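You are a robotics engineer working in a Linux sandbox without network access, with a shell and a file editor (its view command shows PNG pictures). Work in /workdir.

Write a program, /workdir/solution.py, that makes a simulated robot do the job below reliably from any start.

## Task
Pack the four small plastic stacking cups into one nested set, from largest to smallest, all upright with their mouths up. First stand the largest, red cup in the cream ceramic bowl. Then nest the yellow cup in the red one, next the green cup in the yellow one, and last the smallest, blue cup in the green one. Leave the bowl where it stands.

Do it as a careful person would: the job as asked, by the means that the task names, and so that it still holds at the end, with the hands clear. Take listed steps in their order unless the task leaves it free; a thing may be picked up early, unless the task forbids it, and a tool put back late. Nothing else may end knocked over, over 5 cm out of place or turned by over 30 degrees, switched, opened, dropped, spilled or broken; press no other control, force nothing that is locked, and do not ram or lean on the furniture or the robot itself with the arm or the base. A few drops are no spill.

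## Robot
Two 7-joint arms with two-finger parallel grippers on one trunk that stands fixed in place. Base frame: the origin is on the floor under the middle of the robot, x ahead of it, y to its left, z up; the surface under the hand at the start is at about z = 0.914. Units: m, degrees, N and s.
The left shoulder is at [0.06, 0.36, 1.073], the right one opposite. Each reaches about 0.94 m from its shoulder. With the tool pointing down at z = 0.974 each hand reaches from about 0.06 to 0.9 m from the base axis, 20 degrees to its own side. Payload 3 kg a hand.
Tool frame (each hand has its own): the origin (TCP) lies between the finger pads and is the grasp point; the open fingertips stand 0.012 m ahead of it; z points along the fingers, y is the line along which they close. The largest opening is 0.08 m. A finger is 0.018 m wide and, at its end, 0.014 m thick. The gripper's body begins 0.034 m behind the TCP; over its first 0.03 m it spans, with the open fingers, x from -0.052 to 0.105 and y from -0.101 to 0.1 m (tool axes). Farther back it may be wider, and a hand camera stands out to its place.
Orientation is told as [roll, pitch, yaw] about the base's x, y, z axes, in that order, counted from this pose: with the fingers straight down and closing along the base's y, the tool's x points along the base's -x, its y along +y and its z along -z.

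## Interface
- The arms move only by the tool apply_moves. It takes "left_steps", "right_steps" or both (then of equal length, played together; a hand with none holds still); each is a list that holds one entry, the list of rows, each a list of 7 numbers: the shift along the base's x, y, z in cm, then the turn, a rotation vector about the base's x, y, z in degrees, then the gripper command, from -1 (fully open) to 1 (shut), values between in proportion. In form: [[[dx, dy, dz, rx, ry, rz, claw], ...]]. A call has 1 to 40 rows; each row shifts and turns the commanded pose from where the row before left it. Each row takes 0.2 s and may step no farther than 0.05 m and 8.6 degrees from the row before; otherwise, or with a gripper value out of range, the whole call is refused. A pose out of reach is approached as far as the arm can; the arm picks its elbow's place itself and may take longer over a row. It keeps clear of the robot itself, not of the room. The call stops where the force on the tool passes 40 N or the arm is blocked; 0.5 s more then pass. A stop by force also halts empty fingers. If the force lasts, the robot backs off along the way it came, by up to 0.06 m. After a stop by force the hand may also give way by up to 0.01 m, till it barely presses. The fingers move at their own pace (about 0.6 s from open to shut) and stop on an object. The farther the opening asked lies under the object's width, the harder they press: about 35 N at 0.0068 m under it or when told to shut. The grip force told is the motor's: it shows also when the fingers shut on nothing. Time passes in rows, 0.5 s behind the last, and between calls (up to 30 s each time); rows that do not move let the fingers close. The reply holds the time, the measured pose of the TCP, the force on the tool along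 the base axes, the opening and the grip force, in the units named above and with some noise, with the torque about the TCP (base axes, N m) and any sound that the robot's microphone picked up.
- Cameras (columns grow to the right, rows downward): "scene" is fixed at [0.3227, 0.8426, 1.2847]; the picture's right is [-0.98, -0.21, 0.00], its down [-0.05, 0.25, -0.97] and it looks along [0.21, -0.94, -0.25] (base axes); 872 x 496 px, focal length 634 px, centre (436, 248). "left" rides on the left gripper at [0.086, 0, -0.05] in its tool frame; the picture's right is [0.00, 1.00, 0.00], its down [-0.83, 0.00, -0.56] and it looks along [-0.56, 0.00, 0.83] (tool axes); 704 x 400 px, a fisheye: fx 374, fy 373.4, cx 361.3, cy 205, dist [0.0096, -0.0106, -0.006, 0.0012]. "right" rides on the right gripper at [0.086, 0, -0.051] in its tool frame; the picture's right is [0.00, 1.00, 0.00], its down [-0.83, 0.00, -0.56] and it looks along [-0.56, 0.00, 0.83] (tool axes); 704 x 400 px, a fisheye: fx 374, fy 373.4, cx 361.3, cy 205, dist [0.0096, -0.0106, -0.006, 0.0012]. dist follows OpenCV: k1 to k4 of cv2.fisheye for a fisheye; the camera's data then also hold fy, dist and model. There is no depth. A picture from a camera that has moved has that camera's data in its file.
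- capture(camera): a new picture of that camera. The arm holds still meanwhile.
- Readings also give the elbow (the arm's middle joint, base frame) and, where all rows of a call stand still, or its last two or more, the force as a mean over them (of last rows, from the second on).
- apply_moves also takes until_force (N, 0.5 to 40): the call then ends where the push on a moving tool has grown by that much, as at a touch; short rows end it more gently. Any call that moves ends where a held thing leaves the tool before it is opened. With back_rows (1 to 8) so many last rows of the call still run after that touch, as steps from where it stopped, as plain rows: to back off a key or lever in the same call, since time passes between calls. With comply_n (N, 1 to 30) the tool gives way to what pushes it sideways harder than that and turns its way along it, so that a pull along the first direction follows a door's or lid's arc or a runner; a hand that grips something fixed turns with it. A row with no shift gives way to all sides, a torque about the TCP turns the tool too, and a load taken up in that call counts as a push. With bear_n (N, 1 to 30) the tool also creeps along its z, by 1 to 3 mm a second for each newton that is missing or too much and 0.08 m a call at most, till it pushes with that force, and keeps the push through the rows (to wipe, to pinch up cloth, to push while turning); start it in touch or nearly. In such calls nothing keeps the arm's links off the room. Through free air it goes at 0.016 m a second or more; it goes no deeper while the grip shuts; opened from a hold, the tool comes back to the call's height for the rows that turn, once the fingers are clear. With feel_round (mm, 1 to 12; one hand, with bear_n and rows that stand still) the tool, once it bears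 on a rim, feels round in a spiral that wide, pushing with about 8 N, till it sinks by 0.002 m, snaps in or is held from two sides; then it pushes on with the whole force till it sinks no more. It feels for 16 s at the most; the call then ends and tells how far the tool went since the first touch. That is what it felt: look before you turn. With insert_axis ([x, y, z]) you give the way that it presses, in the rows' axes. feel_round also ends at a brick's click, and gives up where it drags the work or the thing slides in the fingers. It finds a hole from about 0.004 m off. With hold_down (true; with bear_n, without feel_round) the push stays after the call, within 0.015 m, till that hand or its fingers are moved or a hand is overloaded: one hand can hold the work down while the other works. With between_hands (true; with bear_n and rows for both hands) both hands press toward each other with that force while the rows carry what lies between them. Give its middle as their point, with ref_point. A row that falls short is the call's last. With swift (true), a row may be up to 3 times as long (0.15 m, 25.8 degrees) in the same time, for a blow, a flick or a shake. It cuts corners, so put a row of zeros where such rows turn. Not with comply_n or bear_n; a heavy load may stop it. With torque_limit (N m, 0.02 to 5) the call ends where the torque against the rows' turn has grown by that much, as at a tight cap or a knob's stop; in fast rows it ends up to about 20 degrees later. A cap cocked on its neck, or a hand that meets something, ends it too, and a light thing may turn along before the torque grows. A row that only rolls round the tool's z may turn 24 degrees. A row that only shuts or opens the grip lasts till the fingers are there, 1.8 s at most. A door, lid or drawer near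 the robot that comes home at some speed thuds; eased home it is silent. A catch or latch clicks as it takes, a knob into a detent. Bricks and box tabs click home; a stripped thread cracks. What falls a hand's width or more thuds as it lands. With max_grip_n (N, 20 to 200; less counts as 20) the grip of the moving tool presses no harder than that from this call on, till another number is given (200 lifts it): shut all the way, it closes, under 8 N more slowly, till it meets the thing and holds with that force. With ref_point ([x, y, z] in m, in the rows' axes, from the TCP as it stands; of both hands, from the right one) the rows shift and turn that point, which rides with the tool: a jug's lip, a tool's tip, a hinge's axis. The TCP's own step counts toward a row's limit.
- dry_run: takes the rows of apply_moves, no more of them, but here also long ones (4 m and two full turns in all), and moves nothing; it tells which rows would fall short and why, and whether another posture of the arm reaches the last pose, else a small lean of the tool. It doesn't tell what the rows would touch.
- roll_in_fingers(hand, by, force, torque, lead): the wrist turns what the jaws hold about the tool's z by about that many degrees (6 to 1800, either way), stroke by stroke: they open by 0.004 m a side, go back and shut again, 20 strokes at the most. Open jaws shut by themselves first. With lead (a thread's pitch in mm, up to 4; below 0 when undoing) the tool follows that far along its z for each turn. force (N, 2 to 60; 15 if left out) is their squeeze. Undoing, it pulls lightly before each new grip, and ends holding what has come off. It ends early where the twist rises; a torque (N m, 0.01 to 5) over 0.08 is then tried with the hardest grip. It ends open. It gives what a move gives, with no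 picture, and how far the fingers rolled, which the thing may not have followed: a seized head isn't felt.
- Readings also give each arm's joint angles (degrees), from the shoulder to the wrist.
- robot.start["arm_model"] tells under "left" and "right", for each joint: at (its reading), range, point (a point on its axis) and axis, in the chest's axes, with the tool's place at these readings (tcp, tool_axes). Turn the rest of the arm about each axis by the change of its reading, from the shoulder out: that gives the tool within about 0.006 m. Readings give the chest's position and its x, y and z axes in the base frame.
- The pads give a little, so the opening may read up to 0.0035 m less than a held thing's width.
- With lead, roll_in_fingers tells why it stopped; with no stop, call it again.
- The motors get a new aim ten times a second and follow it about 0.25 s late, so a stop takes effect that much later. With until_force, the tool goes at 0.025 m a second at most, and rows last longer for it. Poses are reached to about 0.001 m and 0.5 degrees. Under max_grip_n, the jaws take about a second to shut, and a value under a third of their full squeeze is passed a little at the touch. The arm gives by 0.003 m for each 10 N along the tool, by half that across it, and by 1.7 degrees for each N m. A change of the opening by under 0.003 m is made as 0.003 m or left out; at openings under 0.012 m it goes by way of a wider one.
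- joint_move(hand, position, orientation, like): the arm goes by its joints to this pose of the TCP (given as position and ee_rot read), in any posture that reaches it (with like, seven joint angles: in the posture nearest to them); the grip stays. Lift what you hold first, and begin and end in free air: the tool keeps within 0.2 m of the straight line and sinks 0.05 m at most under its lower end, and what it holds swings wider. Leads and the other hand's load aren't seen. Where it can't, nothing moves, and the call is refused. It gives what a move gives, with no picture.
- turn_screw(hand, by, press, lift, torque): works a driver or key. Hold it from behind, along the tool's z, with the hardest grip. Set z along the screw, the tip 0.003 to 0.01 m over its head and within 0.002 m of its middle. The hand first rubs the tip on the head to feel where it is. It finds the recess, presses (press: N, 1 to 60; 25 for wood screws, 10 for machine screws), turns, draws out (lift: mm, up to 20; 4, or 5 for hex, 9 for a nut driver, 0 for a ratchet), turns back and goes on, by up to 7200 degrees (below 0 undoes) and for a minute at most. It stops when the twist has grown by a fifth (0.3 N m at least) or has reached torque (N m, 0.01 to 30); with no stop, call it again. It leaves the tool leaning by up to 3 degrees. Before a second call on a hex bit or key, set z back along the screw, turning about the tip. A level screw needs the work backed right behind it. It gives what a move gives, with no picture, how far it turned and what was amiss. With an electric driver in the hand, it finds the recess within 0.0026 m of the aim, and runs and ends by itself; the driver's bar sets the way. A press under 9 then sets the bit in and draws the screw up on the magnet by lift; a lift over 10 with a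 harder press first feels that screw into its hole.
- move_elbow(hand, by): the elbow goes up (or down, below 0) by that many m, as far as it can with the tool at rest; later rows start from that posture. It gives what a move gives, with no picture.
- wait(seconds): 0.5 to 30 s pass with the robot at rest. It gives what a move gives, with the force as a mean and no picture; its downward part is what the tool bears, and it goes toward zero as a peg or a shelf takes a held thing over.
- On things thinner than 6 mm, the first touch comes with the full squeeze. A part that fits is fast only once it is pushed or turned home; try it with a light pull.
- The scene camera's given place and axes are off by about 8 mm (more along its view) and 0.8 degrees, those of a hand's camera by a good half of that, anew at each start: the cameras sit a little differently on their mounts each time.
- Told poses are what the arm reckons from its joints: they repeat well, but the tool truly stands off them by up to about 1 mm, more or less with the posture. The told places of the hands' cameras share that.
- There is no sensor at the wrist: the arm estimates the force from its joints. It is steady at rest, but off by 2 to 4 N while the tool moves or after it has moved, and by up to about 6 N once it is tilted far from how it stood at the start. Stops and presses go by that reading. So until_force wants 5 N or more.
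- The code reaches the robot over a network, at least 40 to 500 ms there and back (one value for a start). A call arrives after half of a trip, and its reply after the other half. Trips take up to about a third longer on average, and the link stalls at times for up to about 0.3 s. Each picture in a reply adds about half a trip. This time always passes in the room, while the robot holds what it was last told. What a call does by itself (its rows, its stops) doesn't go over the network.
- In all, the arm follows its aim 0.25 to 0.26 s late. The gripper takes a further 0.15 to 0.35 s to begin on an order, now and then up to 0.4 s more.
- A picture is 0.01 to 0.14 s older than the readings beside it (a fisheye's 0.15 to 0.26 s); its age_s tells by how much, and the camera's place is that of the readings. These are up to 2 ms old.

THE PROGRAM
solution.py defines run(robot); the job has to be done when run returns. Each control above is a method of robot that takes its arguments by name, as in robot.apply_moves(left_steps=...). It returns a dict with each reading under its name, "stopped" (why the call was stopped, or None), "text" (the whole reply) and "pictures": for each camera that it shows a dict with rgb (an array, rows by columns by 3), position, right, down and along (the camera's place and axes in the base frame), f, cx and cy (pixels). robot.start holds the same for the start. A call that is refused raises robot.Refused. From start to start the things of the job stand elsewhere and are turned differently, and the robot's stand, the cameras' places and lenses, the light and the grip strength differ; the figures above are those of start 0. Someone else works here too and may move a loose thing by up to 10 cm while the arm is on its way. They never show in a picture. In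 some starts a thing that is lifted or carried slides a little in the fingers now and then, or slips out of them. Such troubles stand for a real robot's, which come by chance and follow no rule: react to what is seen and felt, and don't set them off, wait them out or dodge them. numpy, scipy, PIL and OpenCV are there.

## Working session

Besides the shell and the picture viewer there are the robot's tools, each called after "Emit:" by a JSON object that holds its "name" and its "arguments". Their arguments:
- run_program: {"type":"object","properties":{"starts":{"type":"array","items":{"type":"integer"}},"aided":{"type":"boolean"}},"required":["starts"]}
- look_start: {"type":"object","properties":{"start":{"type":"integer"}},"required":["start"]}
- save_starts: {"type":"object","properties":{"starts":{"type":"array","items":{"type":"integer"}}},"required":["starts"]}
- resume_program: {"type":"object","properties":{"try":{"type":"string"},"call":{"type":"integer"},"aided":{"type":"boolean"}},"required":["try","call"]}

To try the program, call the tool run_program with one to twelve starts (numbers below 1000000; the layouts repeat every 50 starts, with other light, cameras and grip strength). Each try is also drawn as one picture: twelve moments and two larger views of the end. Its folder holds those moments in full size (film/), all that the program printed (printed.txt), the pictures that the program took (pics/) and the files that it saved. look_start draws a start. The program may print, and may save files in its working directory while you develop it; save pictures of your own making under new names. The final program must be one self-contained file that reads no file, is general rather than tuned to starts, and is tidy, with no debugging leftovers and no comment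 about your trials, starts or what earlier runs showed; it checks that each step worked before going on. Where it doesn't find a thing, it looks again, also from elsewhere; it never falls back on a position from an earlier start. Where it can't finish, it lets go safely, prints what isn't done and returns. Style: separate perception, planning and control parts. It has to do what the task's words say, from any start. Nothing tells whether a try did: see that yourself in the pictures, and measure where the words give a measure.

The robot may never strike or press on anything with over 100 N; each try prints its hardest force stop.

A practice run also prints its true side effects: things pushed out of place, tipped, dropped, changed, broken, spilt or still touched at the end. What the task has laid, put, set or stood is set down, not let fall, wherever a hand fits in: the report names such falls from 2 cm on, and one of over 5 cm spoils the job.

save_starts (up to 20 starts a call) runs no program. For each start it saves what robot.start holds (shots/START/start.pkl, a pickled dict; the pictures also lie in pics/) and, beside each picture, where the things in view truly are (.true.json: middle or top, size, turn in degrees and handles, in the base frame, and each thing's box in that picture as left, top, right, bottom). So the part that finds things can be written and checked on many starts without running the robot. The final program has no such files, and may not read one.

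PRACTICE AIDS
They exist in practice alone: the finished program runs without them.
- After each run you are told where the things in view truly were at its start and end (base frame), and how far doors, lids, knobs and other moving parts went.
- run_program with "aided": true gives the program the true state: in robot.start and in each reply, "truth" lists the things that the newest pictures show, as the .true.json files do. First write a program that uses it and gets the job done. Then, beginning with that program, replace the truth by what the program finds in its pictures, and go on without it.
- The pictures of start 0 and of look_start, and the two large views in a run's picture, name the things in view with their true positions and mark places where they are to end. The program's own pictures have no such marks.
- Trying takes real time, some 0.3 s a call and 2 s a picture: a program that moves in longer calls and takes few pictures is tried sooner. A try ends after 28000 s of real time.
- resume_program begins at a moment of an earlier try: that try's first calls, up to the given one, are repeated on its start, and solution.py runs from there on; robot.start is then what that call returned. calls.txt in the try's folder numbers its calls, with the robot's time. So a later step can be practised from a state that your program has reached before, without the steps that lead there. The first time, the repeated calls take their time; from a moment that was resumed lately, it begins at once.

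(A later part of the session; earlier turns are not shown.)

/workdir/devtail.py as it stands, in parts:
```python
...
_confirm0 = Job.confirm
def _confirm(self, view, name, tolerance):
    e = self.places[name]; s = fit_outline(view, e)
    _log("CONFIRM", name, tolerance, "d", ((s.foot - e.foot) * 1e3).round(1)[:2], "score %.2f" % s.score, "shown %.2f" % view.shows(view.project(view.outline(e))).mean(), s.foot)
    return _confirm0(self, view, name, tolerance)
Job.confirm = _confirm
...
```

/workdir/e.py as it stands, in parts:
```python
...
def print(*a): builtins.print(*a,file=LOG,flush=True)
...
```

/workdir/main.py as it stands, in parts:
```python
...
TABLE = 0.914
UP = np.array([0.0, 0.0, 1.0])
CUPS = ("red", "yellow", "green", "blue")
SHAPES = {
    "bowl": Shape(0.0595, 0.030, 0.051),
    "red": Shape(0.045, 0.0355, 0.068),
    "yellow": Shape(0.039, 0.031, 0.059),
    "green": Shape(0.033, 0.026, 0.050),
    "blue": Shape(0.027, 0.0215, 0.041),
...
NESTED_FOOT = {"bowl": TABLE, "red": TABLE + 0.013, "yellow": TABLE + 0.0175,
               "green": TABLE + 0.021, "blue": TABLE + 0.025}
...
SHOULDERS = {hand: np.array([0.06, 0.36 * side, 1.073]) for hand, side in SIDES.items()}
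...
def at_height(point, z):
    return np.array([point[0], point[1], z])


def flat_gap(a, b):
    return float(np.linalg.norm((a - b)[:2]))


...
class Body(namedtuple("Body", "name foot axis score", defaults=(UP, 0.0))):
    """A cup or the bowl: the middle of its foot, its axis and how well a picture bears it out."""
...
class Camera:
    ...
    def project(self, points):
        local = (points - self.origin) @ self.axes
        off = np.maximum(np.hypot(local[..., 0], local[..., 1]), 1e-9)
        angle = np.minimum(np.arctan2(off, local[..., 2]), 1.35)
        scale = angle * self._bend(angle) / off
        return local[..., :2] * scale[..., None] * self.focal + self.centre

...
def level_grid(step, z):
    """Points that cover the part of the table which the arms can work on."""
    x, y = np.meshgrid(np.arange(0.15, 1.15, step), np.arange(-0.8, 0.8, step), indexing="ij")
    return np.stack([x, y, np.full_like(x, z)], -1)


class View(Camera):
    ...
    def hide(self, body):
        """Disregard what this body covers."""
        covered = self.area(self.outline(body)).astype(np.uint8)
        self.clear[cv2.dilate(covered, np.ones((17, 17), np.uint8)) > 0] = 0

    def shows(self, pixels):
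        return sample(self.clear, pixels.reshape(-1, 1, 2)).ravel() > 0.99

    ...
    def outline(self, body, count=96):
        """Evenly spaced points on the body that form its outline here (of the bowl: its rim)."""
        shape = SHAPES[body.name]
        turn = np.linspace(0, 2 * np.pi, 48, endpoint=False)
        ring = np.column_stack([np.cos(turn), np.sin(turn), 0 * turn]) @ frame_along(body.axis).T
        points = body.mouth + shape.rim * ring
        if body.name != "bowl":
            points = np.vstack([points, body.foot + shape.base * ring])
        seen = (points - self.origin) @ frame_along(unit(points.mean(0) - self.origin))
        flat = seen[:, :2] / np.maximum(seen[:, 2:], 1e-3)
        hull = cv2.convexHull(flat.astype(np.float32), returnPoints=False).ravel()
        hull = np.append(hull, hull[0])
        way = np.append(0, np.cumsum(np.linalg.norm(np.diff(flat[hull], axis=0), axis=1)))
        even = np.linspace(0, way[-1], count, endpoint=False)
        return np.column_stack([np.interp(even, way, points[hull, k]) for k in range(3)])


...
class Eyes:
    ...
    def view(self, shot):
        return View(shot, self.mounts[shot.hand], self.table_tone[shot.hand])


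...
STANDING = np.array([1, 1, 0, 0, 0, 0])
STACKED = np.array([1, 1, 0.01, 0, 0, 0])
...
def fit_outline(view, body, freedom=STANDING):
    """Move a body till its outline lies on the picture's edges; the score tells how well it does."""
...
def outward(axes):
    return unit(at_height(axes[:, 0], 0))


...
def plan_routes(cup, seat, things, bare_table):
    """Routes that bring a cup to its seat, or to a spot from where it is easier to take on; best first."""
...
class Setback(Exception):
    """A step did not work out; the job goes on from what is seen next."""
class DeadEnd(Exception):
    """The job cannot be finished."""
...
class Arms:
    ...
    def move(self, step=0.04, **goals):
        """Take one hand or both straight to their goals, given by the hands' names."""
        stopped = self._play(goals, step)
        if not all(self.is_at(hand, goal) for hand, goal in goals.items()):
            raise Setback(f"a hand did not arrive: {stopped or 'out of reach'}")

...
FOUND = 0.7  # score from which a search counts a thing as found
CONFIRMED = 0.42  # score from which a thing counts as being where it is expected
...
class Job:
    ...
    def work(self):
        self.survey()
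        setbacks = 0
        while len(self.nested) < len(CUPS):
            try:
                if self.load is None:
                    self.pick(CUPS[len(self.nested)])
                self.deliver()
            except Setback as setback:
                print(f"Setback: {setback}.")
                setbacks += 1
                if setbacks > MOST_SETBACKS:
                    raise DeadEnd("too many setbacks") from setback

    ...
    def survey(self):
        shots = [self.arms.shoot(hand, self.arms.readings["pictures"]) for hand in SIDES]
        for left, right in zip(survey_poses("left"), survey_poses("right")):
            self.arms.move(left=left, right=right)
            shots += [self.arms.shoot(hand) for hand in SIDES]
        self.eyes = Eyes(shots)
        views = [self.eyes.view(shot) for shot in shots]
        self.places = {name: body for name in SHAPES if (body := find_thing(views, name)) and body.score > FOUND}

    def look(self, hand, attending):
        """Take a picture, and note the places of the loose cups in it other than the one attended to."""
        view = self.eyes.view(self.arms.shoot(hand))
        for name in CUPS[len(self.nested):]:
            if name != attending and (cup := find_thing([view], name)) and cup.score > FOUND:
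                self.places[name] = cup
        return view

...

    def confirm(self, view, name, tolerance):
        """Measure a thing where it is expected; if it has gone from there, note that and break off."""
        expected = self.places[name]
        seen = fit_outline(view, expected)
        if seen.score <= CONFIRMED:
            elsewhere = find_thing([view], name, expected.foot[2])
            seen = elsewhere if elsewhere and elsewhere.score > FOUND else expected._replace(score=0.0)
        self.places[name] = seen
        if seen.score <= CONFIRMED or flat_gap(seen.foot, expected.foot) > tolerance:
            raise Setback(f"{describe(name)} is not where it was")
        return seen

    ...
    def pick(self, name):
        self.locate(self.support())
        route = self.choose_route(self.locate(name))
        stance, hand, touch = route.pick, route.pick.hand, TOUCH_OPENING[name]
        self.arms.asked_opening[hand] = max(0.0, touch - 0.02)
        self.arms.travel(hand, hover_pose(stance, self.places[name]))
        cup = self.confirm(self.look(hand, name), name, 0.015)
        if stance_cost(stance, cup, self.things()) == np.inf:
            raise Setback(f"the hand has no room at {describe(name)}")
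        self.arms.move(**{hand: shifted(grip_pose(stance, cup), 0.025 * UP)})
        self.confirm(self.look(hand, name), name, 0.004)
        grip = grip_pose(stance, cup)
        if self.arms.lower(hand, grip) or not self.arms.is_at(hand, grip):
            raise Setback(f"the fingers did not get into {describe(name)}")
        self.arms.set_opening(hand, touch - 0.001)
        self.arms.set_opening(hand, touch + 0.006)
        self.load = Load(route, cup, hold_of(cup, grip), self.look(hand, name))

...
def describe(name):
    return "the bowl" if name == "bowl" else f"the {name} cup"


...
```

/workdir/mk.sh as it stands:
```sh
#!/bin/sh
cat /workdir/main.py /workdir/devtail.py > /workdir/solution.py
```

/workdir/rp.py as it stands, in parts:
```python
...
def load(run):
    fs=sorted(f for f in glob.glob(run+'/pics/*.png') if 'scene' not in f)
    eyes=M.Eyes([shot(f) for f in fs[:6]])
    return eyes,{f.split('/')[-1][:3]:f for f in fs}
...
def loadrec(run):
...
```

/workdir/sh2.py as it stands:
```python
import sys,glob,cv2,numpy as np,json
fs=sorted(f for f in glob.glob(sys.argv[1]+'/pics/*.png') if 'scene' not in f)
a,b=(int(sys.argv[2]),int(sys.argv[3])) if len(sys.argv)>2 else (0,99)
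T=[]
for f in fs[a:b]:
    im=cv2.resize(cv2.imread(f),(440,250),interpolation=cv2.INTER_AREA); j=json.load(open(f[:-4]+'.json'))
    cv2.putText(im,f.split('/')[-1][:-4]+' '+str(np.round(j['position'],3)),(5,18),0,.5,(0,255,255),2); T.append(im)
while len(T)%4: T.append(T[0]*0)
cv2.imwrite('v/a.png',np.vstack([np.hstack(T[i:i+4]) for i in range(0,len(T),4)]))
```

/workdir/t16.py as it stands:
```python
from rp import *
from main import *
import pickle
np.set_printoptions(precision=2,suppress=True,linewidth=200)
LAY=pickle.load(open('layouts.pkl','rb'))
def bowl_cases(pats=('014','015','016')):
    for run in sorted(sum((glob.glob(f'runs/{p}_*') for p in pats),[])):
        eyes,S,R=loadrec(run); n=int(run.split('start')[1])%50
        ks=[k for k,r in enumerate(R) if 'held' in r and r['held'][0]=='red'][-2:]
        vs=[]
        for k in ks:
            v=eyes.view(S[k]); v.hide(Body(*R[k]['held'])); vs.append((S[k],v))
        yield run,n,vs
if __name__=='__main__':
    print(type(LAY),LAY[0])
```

View /workdir/v/a.png

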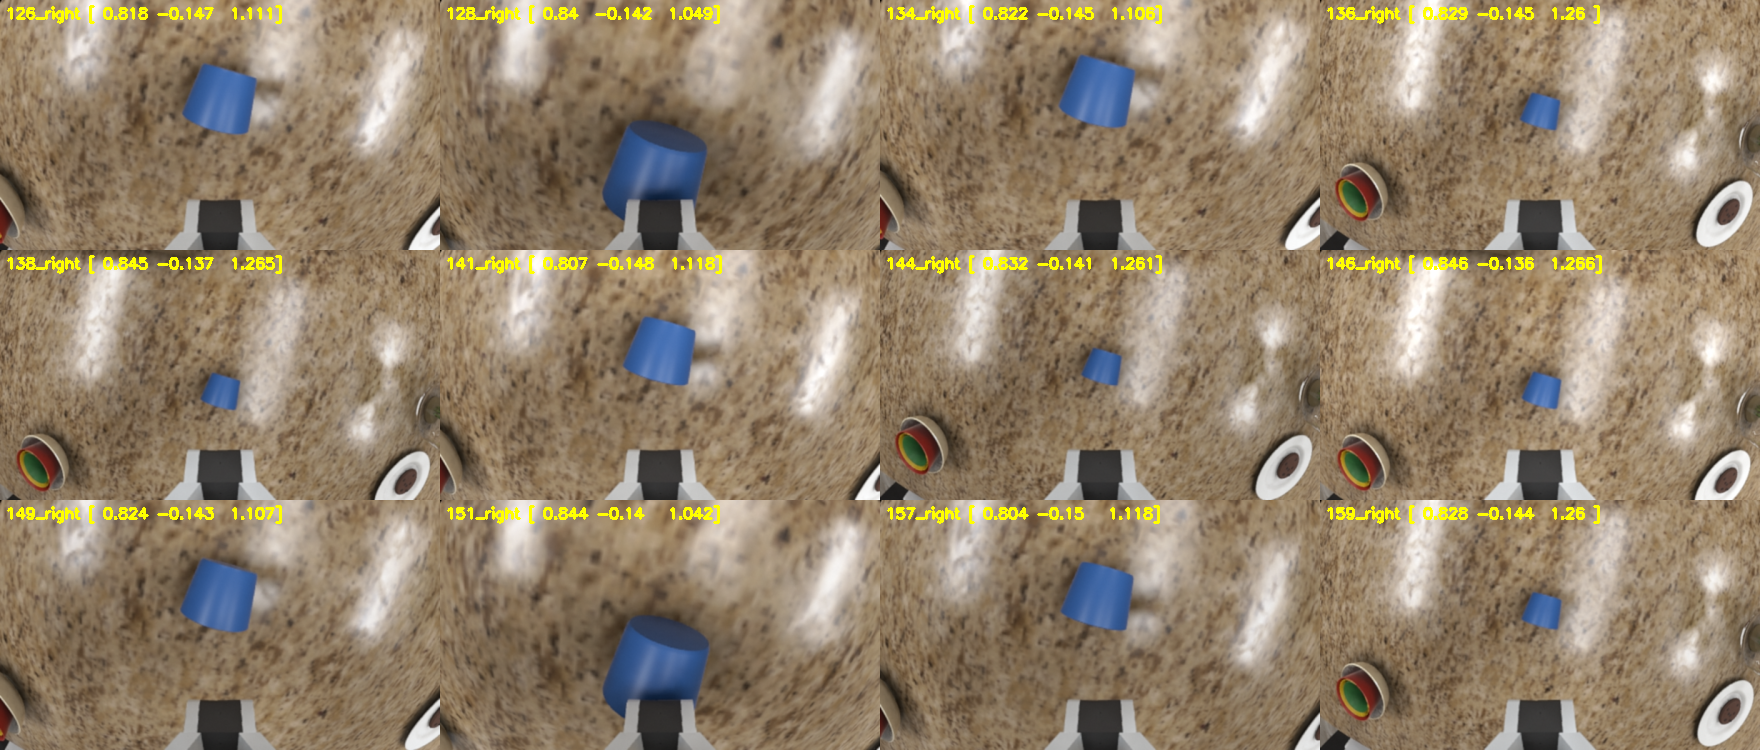

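```bash
cd /workdir && python3 - <<'E'
s=open('main.py').read()
def rep(a,b):
    global s
    assert s.count(a)==1,(s.count(a),a)
    s=s.replace(a,b)
rep('''        """Evenly spaced points on the body that form its outline here (of the bowl: its rim)."""''',
    '''        """Evenly spaced points that form a body's outline here; of the bowl and what is in it, the rim."""''')
rep('''        if body.name != "bowl":
            points''','''        if body.name != "bowl" and not TABLE + 0.01 < body.foot[2] < TABLE + 0.04:
            points''')
rep('''    def confirm(self, view, name, tolerance):''','''    def confirm(self, view, name, tolerance, least_score=CONFIRMED):''')
rep('''        if seen.score <= CONFIRMED:
            elsewhere''','''        if seen.score <= least_score:
            elsewhere''')
rep('''        if seen.score <= CONFIRMED or flat_gap(seen.foot, expected.foot) > tolerance:
            raise Setback(f"{describe(name)} is not where it was")''','''        if seen.score <= least_score or flat_gap(seen.foot, expected.foot) > tolerance:
            raise Setback(f"{describe(name)} does not stand where it was expected")''')
rep("cup = self.confirm(self.look(hand, name), name, 0.015)","cup = self.confirm(self.look(hand, name), name, 0.015, FOUND)")
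rep('''            self.arms.move(left=left, right=right)
''','''            with suppress(Setback):  # a picture from short of the pose serves as well
                self.arms.move(left=left, right=right)
''')
rep('''raise DeadEnd("too many setbacks") from setback''','''raise DeadEnd(f"too many setbacks, the last being that {setback}") from setback''')
open('main.py','w').write(s)
s=open('devtail.py').read()
rep("def _confirm(self, view, name, tolerance):","def _confirm(self, view, name, tolerance, *a):")
rep("_confirm0(self, view, name, tolerance)","_confirm0(self, view, name, tolerance, *a)")
open('devtail.py','w').write(s)
E
cat > t20.py <<'E'
from t16 import *
OUT={}
for run in sorted(glob.glob('runs/01[456]_*'))+['runs/017_start21']:
    eyes,S,R=loadrec(run); n=int(run.split('start')[1])%50; k=-1
    for l in open(run+'/log.txt'):
        w=l.split()
        if w[0]=='shot': k=int(w[1])
        if w[0]=='CONFIRM' and w[1]!='bowl':
            f=np.array([float(x) for x in l.split('[')[-1].strip(']\n ').split()])
            if f[2]<0.92: continue
            d=np.array([float(x) for x in l.split('[')[1].split(']')[0].split()]); e=Body(w[1],f-np.r_[d,0]/1e3); v=eyes.view(S[k])
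            if 'held' in R[k]: v.hide(Body(*R[k]['held']))
            b=fit_outline(v,e); tag='pick' if 'held' not in R[k] else 'sup'
            OUT.setdefault((tag,w[1],w[2]=='0.015'),[]).append((float(l.split('score ')[1][:4]),b.score,np.hypot(*d),1e3*flat_gap(b.foot,e.foot)))
for k in sorted(OUT): a=np.array(OUT[k]); print(k,len(a),'(old score,new score,old d,new d) min',a.min(0),'med',np.median(a,0),'max',a.max(0))
E
python3 t20.py & cat > t21.py <<'E'
from main import *
import pickle,sys
LAY=pickle.load(open('layouts.pkl','rb')); rng=np.random.default_rng(int(sys.argv[1]))
g=level_grid(0.03,TABLE).reshape(-1,3); fails=0;N=0;gaps=0
for n,L in LAY.items():
    if len(L)<5: continue
    edge=min(p[0] for p in L.values())-0.06
    bare=g[(g[:,0]>edge)&(g[:,0]<0.82)&(abs(g[:,1])<0.45)]
    for i,name in enumerate(CUPS):
        for rep in range(2):
            bowl=np.array([*L['bowl'][:2],TABLE])
            th=[Body(m,at_height(bowl,NESTED_FOOT[m])) for m in ('bowl',*CUPS[:i])]+[Body(m,np.array([*L[m][:2],TABLE])) for m in CUPS[i+1:]]
            while True:
                a=rng.uniform(0,6.283); cup=Body(name,np.array([*L[name][:2],TABLE])+rng.uniform(.05,.1)*np.array([np.cos(a),np.sin(a),0]))
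                if cup.foot[0]>edge and all(flat_gap(cup.foot,b.foot)>SHAPES[b.name].rim+SHAPES[name].rim+0.005 for b in th): break
            r=plan_routes(cup,Body(name,at_height(bowl,NESTED_FOOT[name])),th+[cup],bare); N+=1
            if not r: fails+=1; print(n,name,cup.foot.round(3),'bowl',bowl[:2],'nearest',min((round(flat_gap(cup.foot,b.foot),3),b.name) for b in th),'shoulder',min(round(flat_gap(cup.foot,s),3) for s in SHOULDERS.values()))
print(fails,N)
E
time python3 t21.py 0; wait
```

```text
('pick', 'blue', False) 7 (old score,new score,old d,new d) min [0.27 0.95 3.23 0.75] med [ 0.32  1.   12.4   1.17] max [ 0.5   1.   16.03  1.64]
('pick', 'blue', True) 7 (old score,new score,old d,new d) min [0.92 0.97 0.5  0.13] med [1.   1.   2.63 2.68] max [1.   1.   7.02 7.06]
('sup', 'green', False) 39 (old score,new score,old d,new d) min [0.73 0.93 0.1  0.17] med [0.87 1.   1.26 0.96] max [1.   1.   4.37 4.42]
('sup', 'green', True) 39 (old score,new score,old d,new d) min [0.68 0.68 0.2  0.24] med [1.   1.   1.71 1.74] max [1.   1.   7.5  7.53]
('sup', 'red', False) 37 (old score,new score,old d,new d) min [0.67 0.96 0.14 0.19] med [0.81 1.   0.71 0.8 ] max [1.   1.   2.92 3.01]
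('sup', 'red', True) 37 (old score,new score,old d,new d) min [0.92 0.92 0.14 0.17] med [1.   1.   1.81 1.8 ] max [1.   1.   3.5  3.49]
('sup', 'yellow', False) 35 (old score,new score,old d,new d) min [0.67 0.84 0.22 0.13] med [0.87 1.   0.81 0.75] max [1.   1.   2.71 2.73]
('sup', 'yellow', True) 37 (old score,new score,old d,new d) min [0.88 0.88 0.14 0.17] med [1.   1.   1.2  1.21] max [1.   1.   5.66 5.67]
1 green [0.971 0.166 0.914] bowl [0.707 0.013] nearest (0.305, 'bowl') shoulder 0.931
5 blue [ 0.988 -0.216  0.914] bowl [ 0.772 -0.085] nearest (0.253, 'bowl') shoulder 0.939
6 green [1.001 0.112 0.914] bowl [ 0.814 -0.215] nearest (0.377, 'bowl') shoulder 0.973
6 blue [ 0.856 -0.308  0.914] bowl [ 0.814 -0.215] nearest (0.102, 'bowl') shoulder 0.797
13 blue [ 1.022 -0.291  0.914] bowl [0.813 0.04 ] nearest (0.392, 'bowl') shoulder 0.965
19 green [0.946 0.073 0.914] bowl [0.507 0.008] nearest (0.273, 'blue') shoulder 0.931
25 blue [ 0.994 -0.219  0.914] bowl [ 0.685 -0.055] nearest (0.35, 'bowl') shoulder 0.944
38 green [0.993 0.262 0.914] bowl [ 0.528 -0.01 ] nearest (0.539, 'bowl') shoulder 0.938
39 blue [ 0.973 -0.098  0.914] bowl [ 0.6  -0.04] nearest (0.378, 'bowl') shoulder 0.95
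9 320
real	0m44.689s
user	1m4.779s
sys	0m1.746s
```

```bash
cd /workdir && cat main.py devtail.py faults.py > solution.py; python3 -c "import solution"; rm log.txt
```

```text
(no output)
```

Emit:
{"name": "run_program", "arguments": {"starts": [21,23,74,83]}}

```text
start 21: the program ran to its end; ended at 170 s after 116 calls; force stops 0; side effects: none; picture: runs/018_start21/film.png
truly, at the start (base frame, m): stacking cup middle [0.567, 0.134, 0.948], turned 99.0 degrees; side bowl middle [0.58, -0.049, 0.94], turned 122.0 degrees; stacking cup middle [0.747, -0.258, 0.943], turned -84.0 degrees; stacking cup middle [0.786, 0.329, 0.939], turned 41.0 degrees; stacking cup middle [0.794, -0.032, 0.934], turned 14.0 degrees; paper plate middle [0.81, -0.475, 0.924], turned 90.0 degrees; chocolate cookie middle [0.818, -0.482, 0.924], turned 90.0 degrees
truly, at the end (base frame, m): stacking cup middle [0.581, -0.05, 0.961], turned 62.0 degrees; side bowl middle [0.581, -0.05, 0.94], turned 120.0 degrees; stacking cup middle [0.581, -0.051, 0.961], turned -77.0 degrees; stacking cup middle [0.582, -0.051, 0.96], turned -7.0 degrees; stacking cup middle [0.581, -0.051, 0.96], turned 21.0 degrees; paper plate middle [0.81, -0.475, 0.924], turned 90.0 degrees; chocolate cookie middle [0.818, -0.482, 0.924], turned 90.0 degrees
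FAULT off red
FAULT off yellow
FAULT off green
FAULT off blue
Setback: the blue cup does not stand as it should.
All four cups are nested in the bowl.

start 23: the program ran to its end; ended at 203 s after 202 calls; force stops 0; side effects: none; picture: runs/018_start23/film.png
truly, at the start (base frame, m): stacking cup middle [0.406, 0.357, 0.948], turned 77.0 degrees; side bowl middle [0.539, 0.137, 0.94], turned -35.0 degrees; stacking cup middle [0.523, -0.359, 0.943], turned 117.0 degrees; stacking cup middle [0.688, 0.194, 0.939], turned -86.0 degrees; stacking cup middle [0.837, -0.164, 0.934], turned 75.0 degrees
truly, at the end (base frame, m): stacking cup middle [0.539, 0.137, 0.961], turned 56.0 degrees; side bowl middle [0.539, 0.137, 0.94], turned -35.0 degrees; stacking cup middle [0.539, 0.138, 0.961], turned 174.0 degrees; stacking cup middle [0.538, 0.138, 0.96], turned -87.0 degrees; stacking cup middle [0.779, -0.143, 0.937], turned 68.0 degrees; paper plate middle [0.66, -0.625, 0.924], turned 90.0 degrees; chocolate cookie middle [0.668, -0.632, 0.924], turned 90.0 degrees; glass plant bowl middle [0.845, -0.6, 0.976], turned 90.0 degrees
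Setback: the red cup does not stand where it was expected.
Setback: the red cup does not stand where it was expected.
FAULT drop yellow
Setback: the yellow cup is not on the fingers.
FAULT drop blue
Setback: the blue cup is not on the fingers.
Setback: the blue cup does not stand where it was expected.
Setback: the blue cup does not stand where it was expected.
Setback: the blue cup does not stand where it was expected.
Setback: the blue cup does not stand where it was expected.
Setback: the blue cup does not stand where it was expected.
Setback: the blue cup does not stand where it was expected.
Setback: the blue cup does not stand where it was expected.
Setback: the blue cup does not stand where it was expected.
Setback: the blue cup does not stand where it was expected.
Setback: the blue cup does not stand where it was expected.
Setback: the blue cup does not stand where it was expected.
Setback: the blue cup does not stand where it was expected.
Setback: the blue cup does not stand where it was expected.
Not done: too many setbacks, the last being that the blue cup does not stand where it was expected. Cups not nested: blue.

start 74: the program ran to its end; ended at 144 s after 115 calls; force stops 0; side effects: none; picture: runs/018_start74/film.png
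truly, at the start (base frame, m): stacking cup middle [0.663, 0.298, 0.948], turned -67.0 degrees; side bowl middle [0.546, 0.006, 0.94], turned -20.0 degrees; stacking cup middle [0.73, -0.3, 0.943], turned -85.0 degrees; stacking cup middle [0.789, -0.082, 0.939], turned -154.0 degrees; stacking cup middle [0.935, -0.363, 0.934], turned 29.0 degrees
truly, at the end (base frame, m): stacking cup middle [0.545, 0.007, 0.961], turned -93.0 degrees; side bowl middle [0.545, 0.007, 0.94], turned -20.0 degrees; stacking cup middle [0.544, 0.008, 0.961], turned -54.0 degrees; stacking cup middle [0.544, 0.008, 0.96], turned -141.0 degrees; stacking cup middle [0.543, 0.008, 0.96], turned 61.0 degrees
truly, parts that move: wrap top drawer slides from 0 (shut) to 430 (open) mm: 0 at the start, 0 to 0 on the way, 0 at the end
FAULT moved red
Setback: the bowl does not stand where it was expected.
Setback: the red cup does not stand as it should.
FAULT moved yellow
Setback: the red cup does not stand where it was expected.
FAULT moved green
Setback: the yellow cup does not stand where it was expected.
All four cups are nested in the bowl.

start 83: the program ran to its end; ended at 143 s after 95 calls; force stops 0; side effects: none; picture: runs/018_start83/film.png
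truly, at the start (base frame, m): stacking cup middle [0.704, 0.378, 0.948], turned 113.0 degrees; side bowl middle [0.601, -0.005, 0.94], turned -54.0 degrees; stacking cup middle [0.528, -0.288, 0.943], turned -100.0 degrees; stacking cup middle [0.777, 0.137, 0.939], turned 54.0 degrees; stacking cup middle [0.791, -0.35, 0.934], turned 76.0 degrees
truly, at the end (base frame, m): stacking cup middle [0.601, -0.005, 0.961], turned 76.0 degrees; side bowl middle [0.601, -0.005, 0.94], turned -54.0 degrees; stacking cup middle [0.601, -0.005, 0.961], turned -75.0 degrees; stacking cup middle [0.602, -0.005, 0.96], turned 38.0 degrees; stacking cup middle [0.602, -0.006, 0.96], turned 110.0 degrees
truly, parts that move: serving drawer slides from 0 (shut) to 430 (open) mm: 0 at the start, 0 to 0 on the way, 0 at the end; wrap top drawer slides from 0 (shut) to 430 (open) mm: 0 at the start, 0 to 0 on the way, 0 at the end; wrap second drawer slides from 0 (shut) to 430 (open) mm: 0 at the start, 0 to 0 on the way, 0 at the end; party top drawer slides from 0 (shut) to 430 (open) mm: 0 at the start, 0 to 0 on the way, 0 at the end
FAULT slide red
Note: the red cup has slid on the fingers.
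FAULT slide yellow
Note: the yellow cup has slid on the fingers.
FAULT slide green
FAULT slide blue
All four cups are nested in the bowl.
```

```bash
cd /workdir && sed -n '/FAULT moved red/,/PICKED yellow/p' runs/018_start74/log.txt | cut -c1-170 | head -50; python3 sh2.py runs/018_start74 6 18
```

```text
FAULT moved red
  move 21.8 left to [0.6613 0.2956 1.0768] err [-0.6  0.1 -0.1] F [0.4, 0.5, -1.5] w 0.0499  
  move 23.6 left to [0.567  0.0798 1.0968] err [ 0.3  0.2 -0.1] F [-1.4, 2.4, -1.1] w 0.0499  
  shot 9
SLIDE red alike 0.91 free 0.90 dfoot 3.3 dmouth 3.4
CONFIRM bowl 0.015 d [0. 0.] score 0.00 shown 0.59 [0.6072 0.0575 0.914 ]
  move 24.9 left to [0.5099 0.0347 1.0968] err [ 0.5 -0.3 -0.7] F [-1.2, 0.8, -1.2] w 0.0499  
  shot 10
SLIDE red alike 0.88 free 0.94 dfoot 3.6 dmouth 3.9
CONFIRM bowl 0.015 d [-3.8  1.6] score 0.68 shown 0.59 [0.5433 0.0094 0.914 ]
  move 26.0 left to [0.5422 0.0102 1.0768] err [-0.3 -0.4 -0.2] F [-0.4, 1.1, -0.4] w 0.0499  
  shot 11
SLIDE red alike 0.91 free 0.94 dfoot 3.7 dmouth 3.9
CONFIRM bowl 0.007 d [ 2.5 -6.2] score 0.95 shown 0.55 [0.5458 0.0032 0.914 ]
  move 29.8 left to [0.5422 0.0102 1.0038] err [-0.2  0.   0.6] F [0.3, 0.5, -0.5] w 0.0499 {'until_force': 8} 
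  move 31.7 left to [0.5422 0.0102 0.9878] err [ 0.  -0.1 10.1] F [0.4, -1.0, 0.7] w 0.0499 {'until_force': 6} stopped in row 7 (left hand): the force on the tool changed
LETGO red foot [0.5433 0.0092 0.9291] dz 2.1
  move 33.3 left to [0.5422 0.0101 0.9979] err [-0.1  0.1 -0.6] F [-0.1, 0.2, -0.1] w 0.0351  
  move 34.4 left to [0.5421 0.0102 1.045 ] err [ 0.1 -0.2  0.7] F [0.0, 0.1, -1.5] w 0.0351  
  move 35.6 left to [0.5224 0.0246 1.0808] err [-0.5  1.  -0.7] F [0.7, 0.1, -0.7] w 0.0351  
  shot 12
PLACED red d [ 1.5 -5.9 -2.7] score 1.00
  move 39.2 left to [0.5  0.5  1.22] err [0.4 0.2 0.8] F [-1.3, 0.8, -1.4] w 0.0351  
  move 43.2 right to [ 0.5242 -0.012   1.0808] err [-0.9 -1.7  0.3] F [-0.7, -2.0, -0.1] w 0.027  
  shot 13
CONFIRM red 0.015 d [-1.3  3.1] score 0.97 shown 1.00 [0.5435 0.0066 0.927 ]
  move 45.0 right to [0.5424 0.0058 1.0208] err [-0.5  0.5 -0.4] F [3.3, -0.6, -0.1] w 0.027  
  shot 14
CONFIRM red 0.004 d [-0.2 -0.3] score 0.82 shown 0.71 [0.5433 0.0063 0.927 ]
  move 46.7 right to [0.5424 0.0058 0.9958] err [ 0.3 -0.2  0. ] F [-0.3, -0.2, -0.1] w 0.027 {'until_force': 8} 
  move 47.7 right to [0.5427 0.0056 0.9958] err [0.1 0.  0.1] F [-0.6, 1.3, -0.6] w 0.046  
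  move 48.9 right to [0.5428 0.0056 0.9959] err [ 0.   0.1 -0.1] F [1.6, -0.6, -1.4] w 0.0494  
  shot 15
PICKED red Stance(hand='right', lean=12, swing=0) Stance(hand='right', lean=12, swing=0) cost 1.2 goal [0.5458 0.0032 0.927 ]
  move 50.5 right to [0.5428 0.0057 1.0768] err [ 0.1  0.  -0.5] F [1.7, -0.6, -0.8] w 0.0497  
  move 51.5 right to [ 0.509  -0.0244  1.0968] err [ 0.2 -0.5 -0.8] F [3.6, 1.4, 0.5] w 0.0497  
  shot 16
SLIDE red alike 0.90 free 0.80 dfoot 4.7 dmouth 2.1
CONFIRM bowl 0.015 d [-1.8  4.1] score 0.75 shown 0.74 [0.544  0.0073 0.914 ]
  move 52.6 right to [0.5429 0.0065 1.0768] err [-0.4  0.4  1.3] F [1.1, -1.3, -0.9] w 0.0497  
  shot 17
SLIDE red alike 0.91 free 0.98 dfoot 4.6 dmouth 2.5
CONFIRM bowl 0.007 d [-0.3  1.3] score 0.78 shown 0.56 [0.5437 0.0086 0.914 ]
  move 56.3 right to [0.5429 0.0065 1.0038] err [-0.7  0.   0. ] F [3.3, -1.0, -0.4] w 0.0497 {'until_force': 8} 
  move 58.5 right to [0.5429 0.0065 0.9878] err [ 0.2 -0.8  7.8] F [2.9, 0.2, -0.1] w 0.0497 {'until_force': 6} stopped in row 8 (right hand): the force on the tool chang
LETGO red foot [0.544  0.0064 0.9268] dz -0.2
  move 59.7 right to [0.5431 0.0057 0.9956] err [0. 0. 0.] F [3.0, 0.1, 0.2] w 0.0351  
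  move 60.9 right to [0.5431 0.0057 1.045 ] err [0.1 0.3 0. ] F [1.9, -1.8, -0.5] w 0.0351  
  move 62.6 right to [ 0.5234 -0.0083  1.0808] err [ 0.6  1.2 -0.5] F [0.9, -0.6, -1.8] w 0.0351  
  shot 18
```

View /workdir/v/a.png

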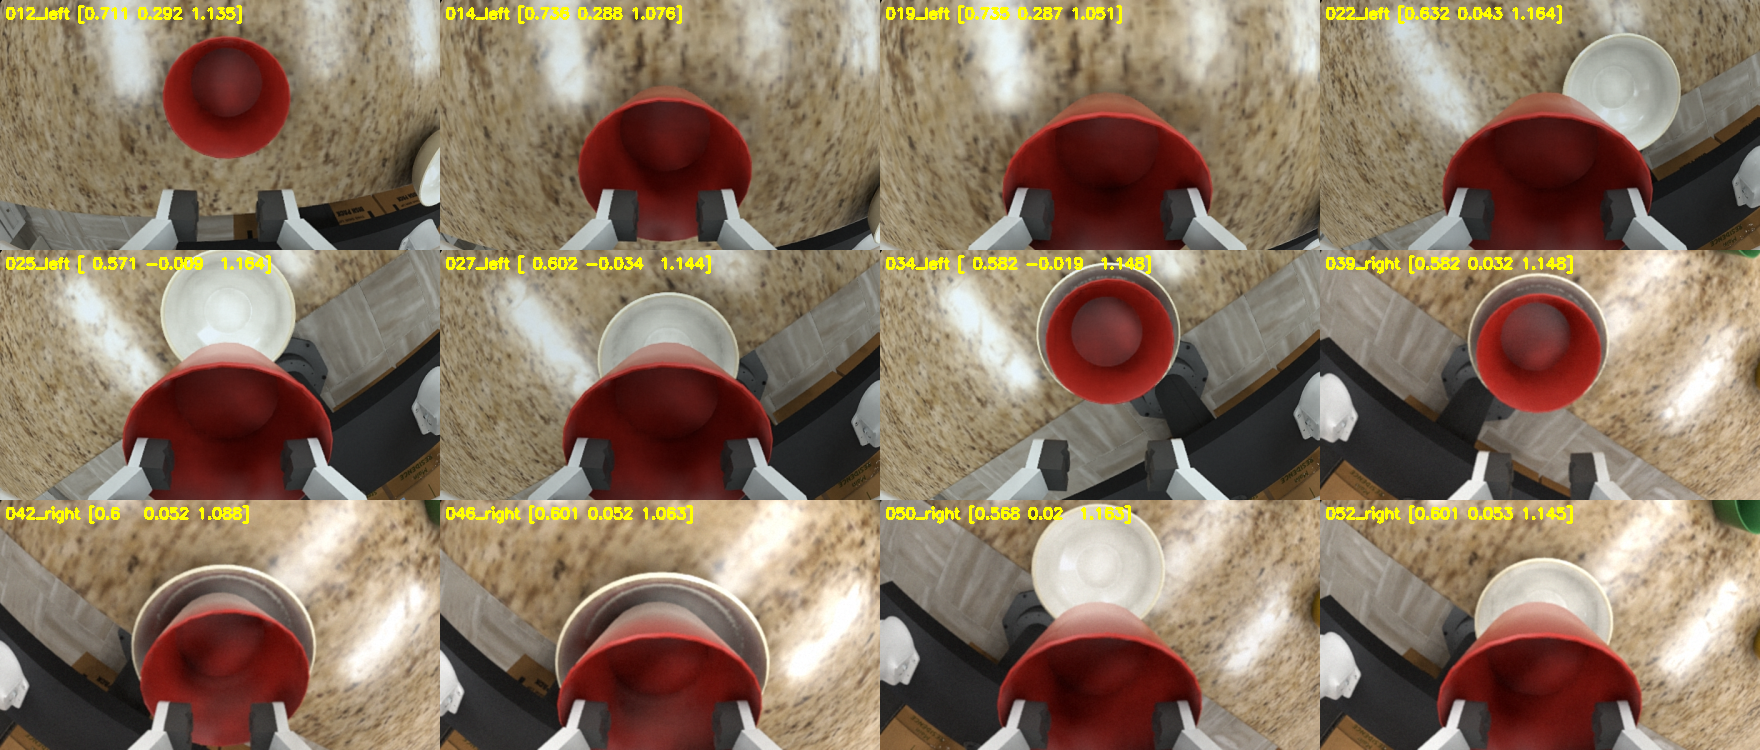

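```bash
cd /workdir && cat > t22.py <<'E'
from t16 import *
C=pickle.load(open('bowlcases.pkl','rb'))
eyes,S,R=loadrec('runs/018_start74'); print(eyes.mounts); vs=[]
for k in(10,11): v=eyes.view(S[k]); v.hide(Body(*R[k]['held'])); vs.append((S[k],v))
C.append(('74',24,vs))
E={}
for run,n,vs in C:
    t=Body('bowl',np.array([*LAY[n]['bowl'][:2],TABLE]))
    if vs[1][1].shows(vs[1][1].project(vs[1][1].outline(t))).mean()<.33: continue
    o=outward(vs[0][0].tool.axes); B=np.array([o,np.cross(UP,o)])
    for tag,fr in(('std',STANDING),('z',STACKED),('z3',np.array([1,1,.003,0,0,0]))):
        e=[B@(fit_outline(v,t,fr).foot-t.foot)*1e3 for s,v in vs]
        for k,x in(('peek',e[0]),('over',e[1]),('mean',(e[0]+e[1])/2)): E.setdefault((tag,k),[]).append(x)
for k,a in E.items(): a=np.array(a); print(k,'mean',a.mean(0),'sd',a.std(0),'max',abs(a).max(0),'last',a[-1])
E
python3 t22.py
```

```text
{'left': array([ 0.  ,  0.  ,  0.  , -0.01, -0.  , -0.  ]), 'right': array([ 0.  , -0.  , -0.  ,  0.  ,  0.01, -0.  ])}
('std', 'peek') mean [-0.61 -0.11] sd [1.34 1.3 ] max [4.15 2.69] last [-4.15  1.18]
('std', 'over') mean [ 0.75 -0.36] sd [0.86 1.15] max [2.99 3.24] last [ 1.52 -2.42]
('std', 'mean') mean [ 0.07 -0.24] sd [0.9  1.04] max [2.21 2.84] last [-1.32 -0.62]
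('z', 'peek') mean [-0.46 -0.28] sd [1.15 1.66] max [3.26 5.14] last [-2.88  0.42]
('z', 'over') mean [ 0.7  -0.23] sd [0.9  1.33] max [3.07 4.62] last [ 1.64 -2.56]
('z', 'mean') mean [ 0.12 -0.26] sd [0.86 1.12] max [2.23 2.93] last [-0.62 -1.07]
('z3', 'peek') mean [-0.49 -0.11] sd [1.16 1.31] max [3.17 3.28] last [-2.6   0.42]
('z3', 'over') mean [ 0.73 -0.34] sd [0.88 1.2 ] max [3.04 3.32] last [ 1.59 -2.49]
('z3', 'mean') mean [ 0.12 -0.23] sd [0.86 1.05] max [2.27 2.48] last [-0.51 -1.04]
```

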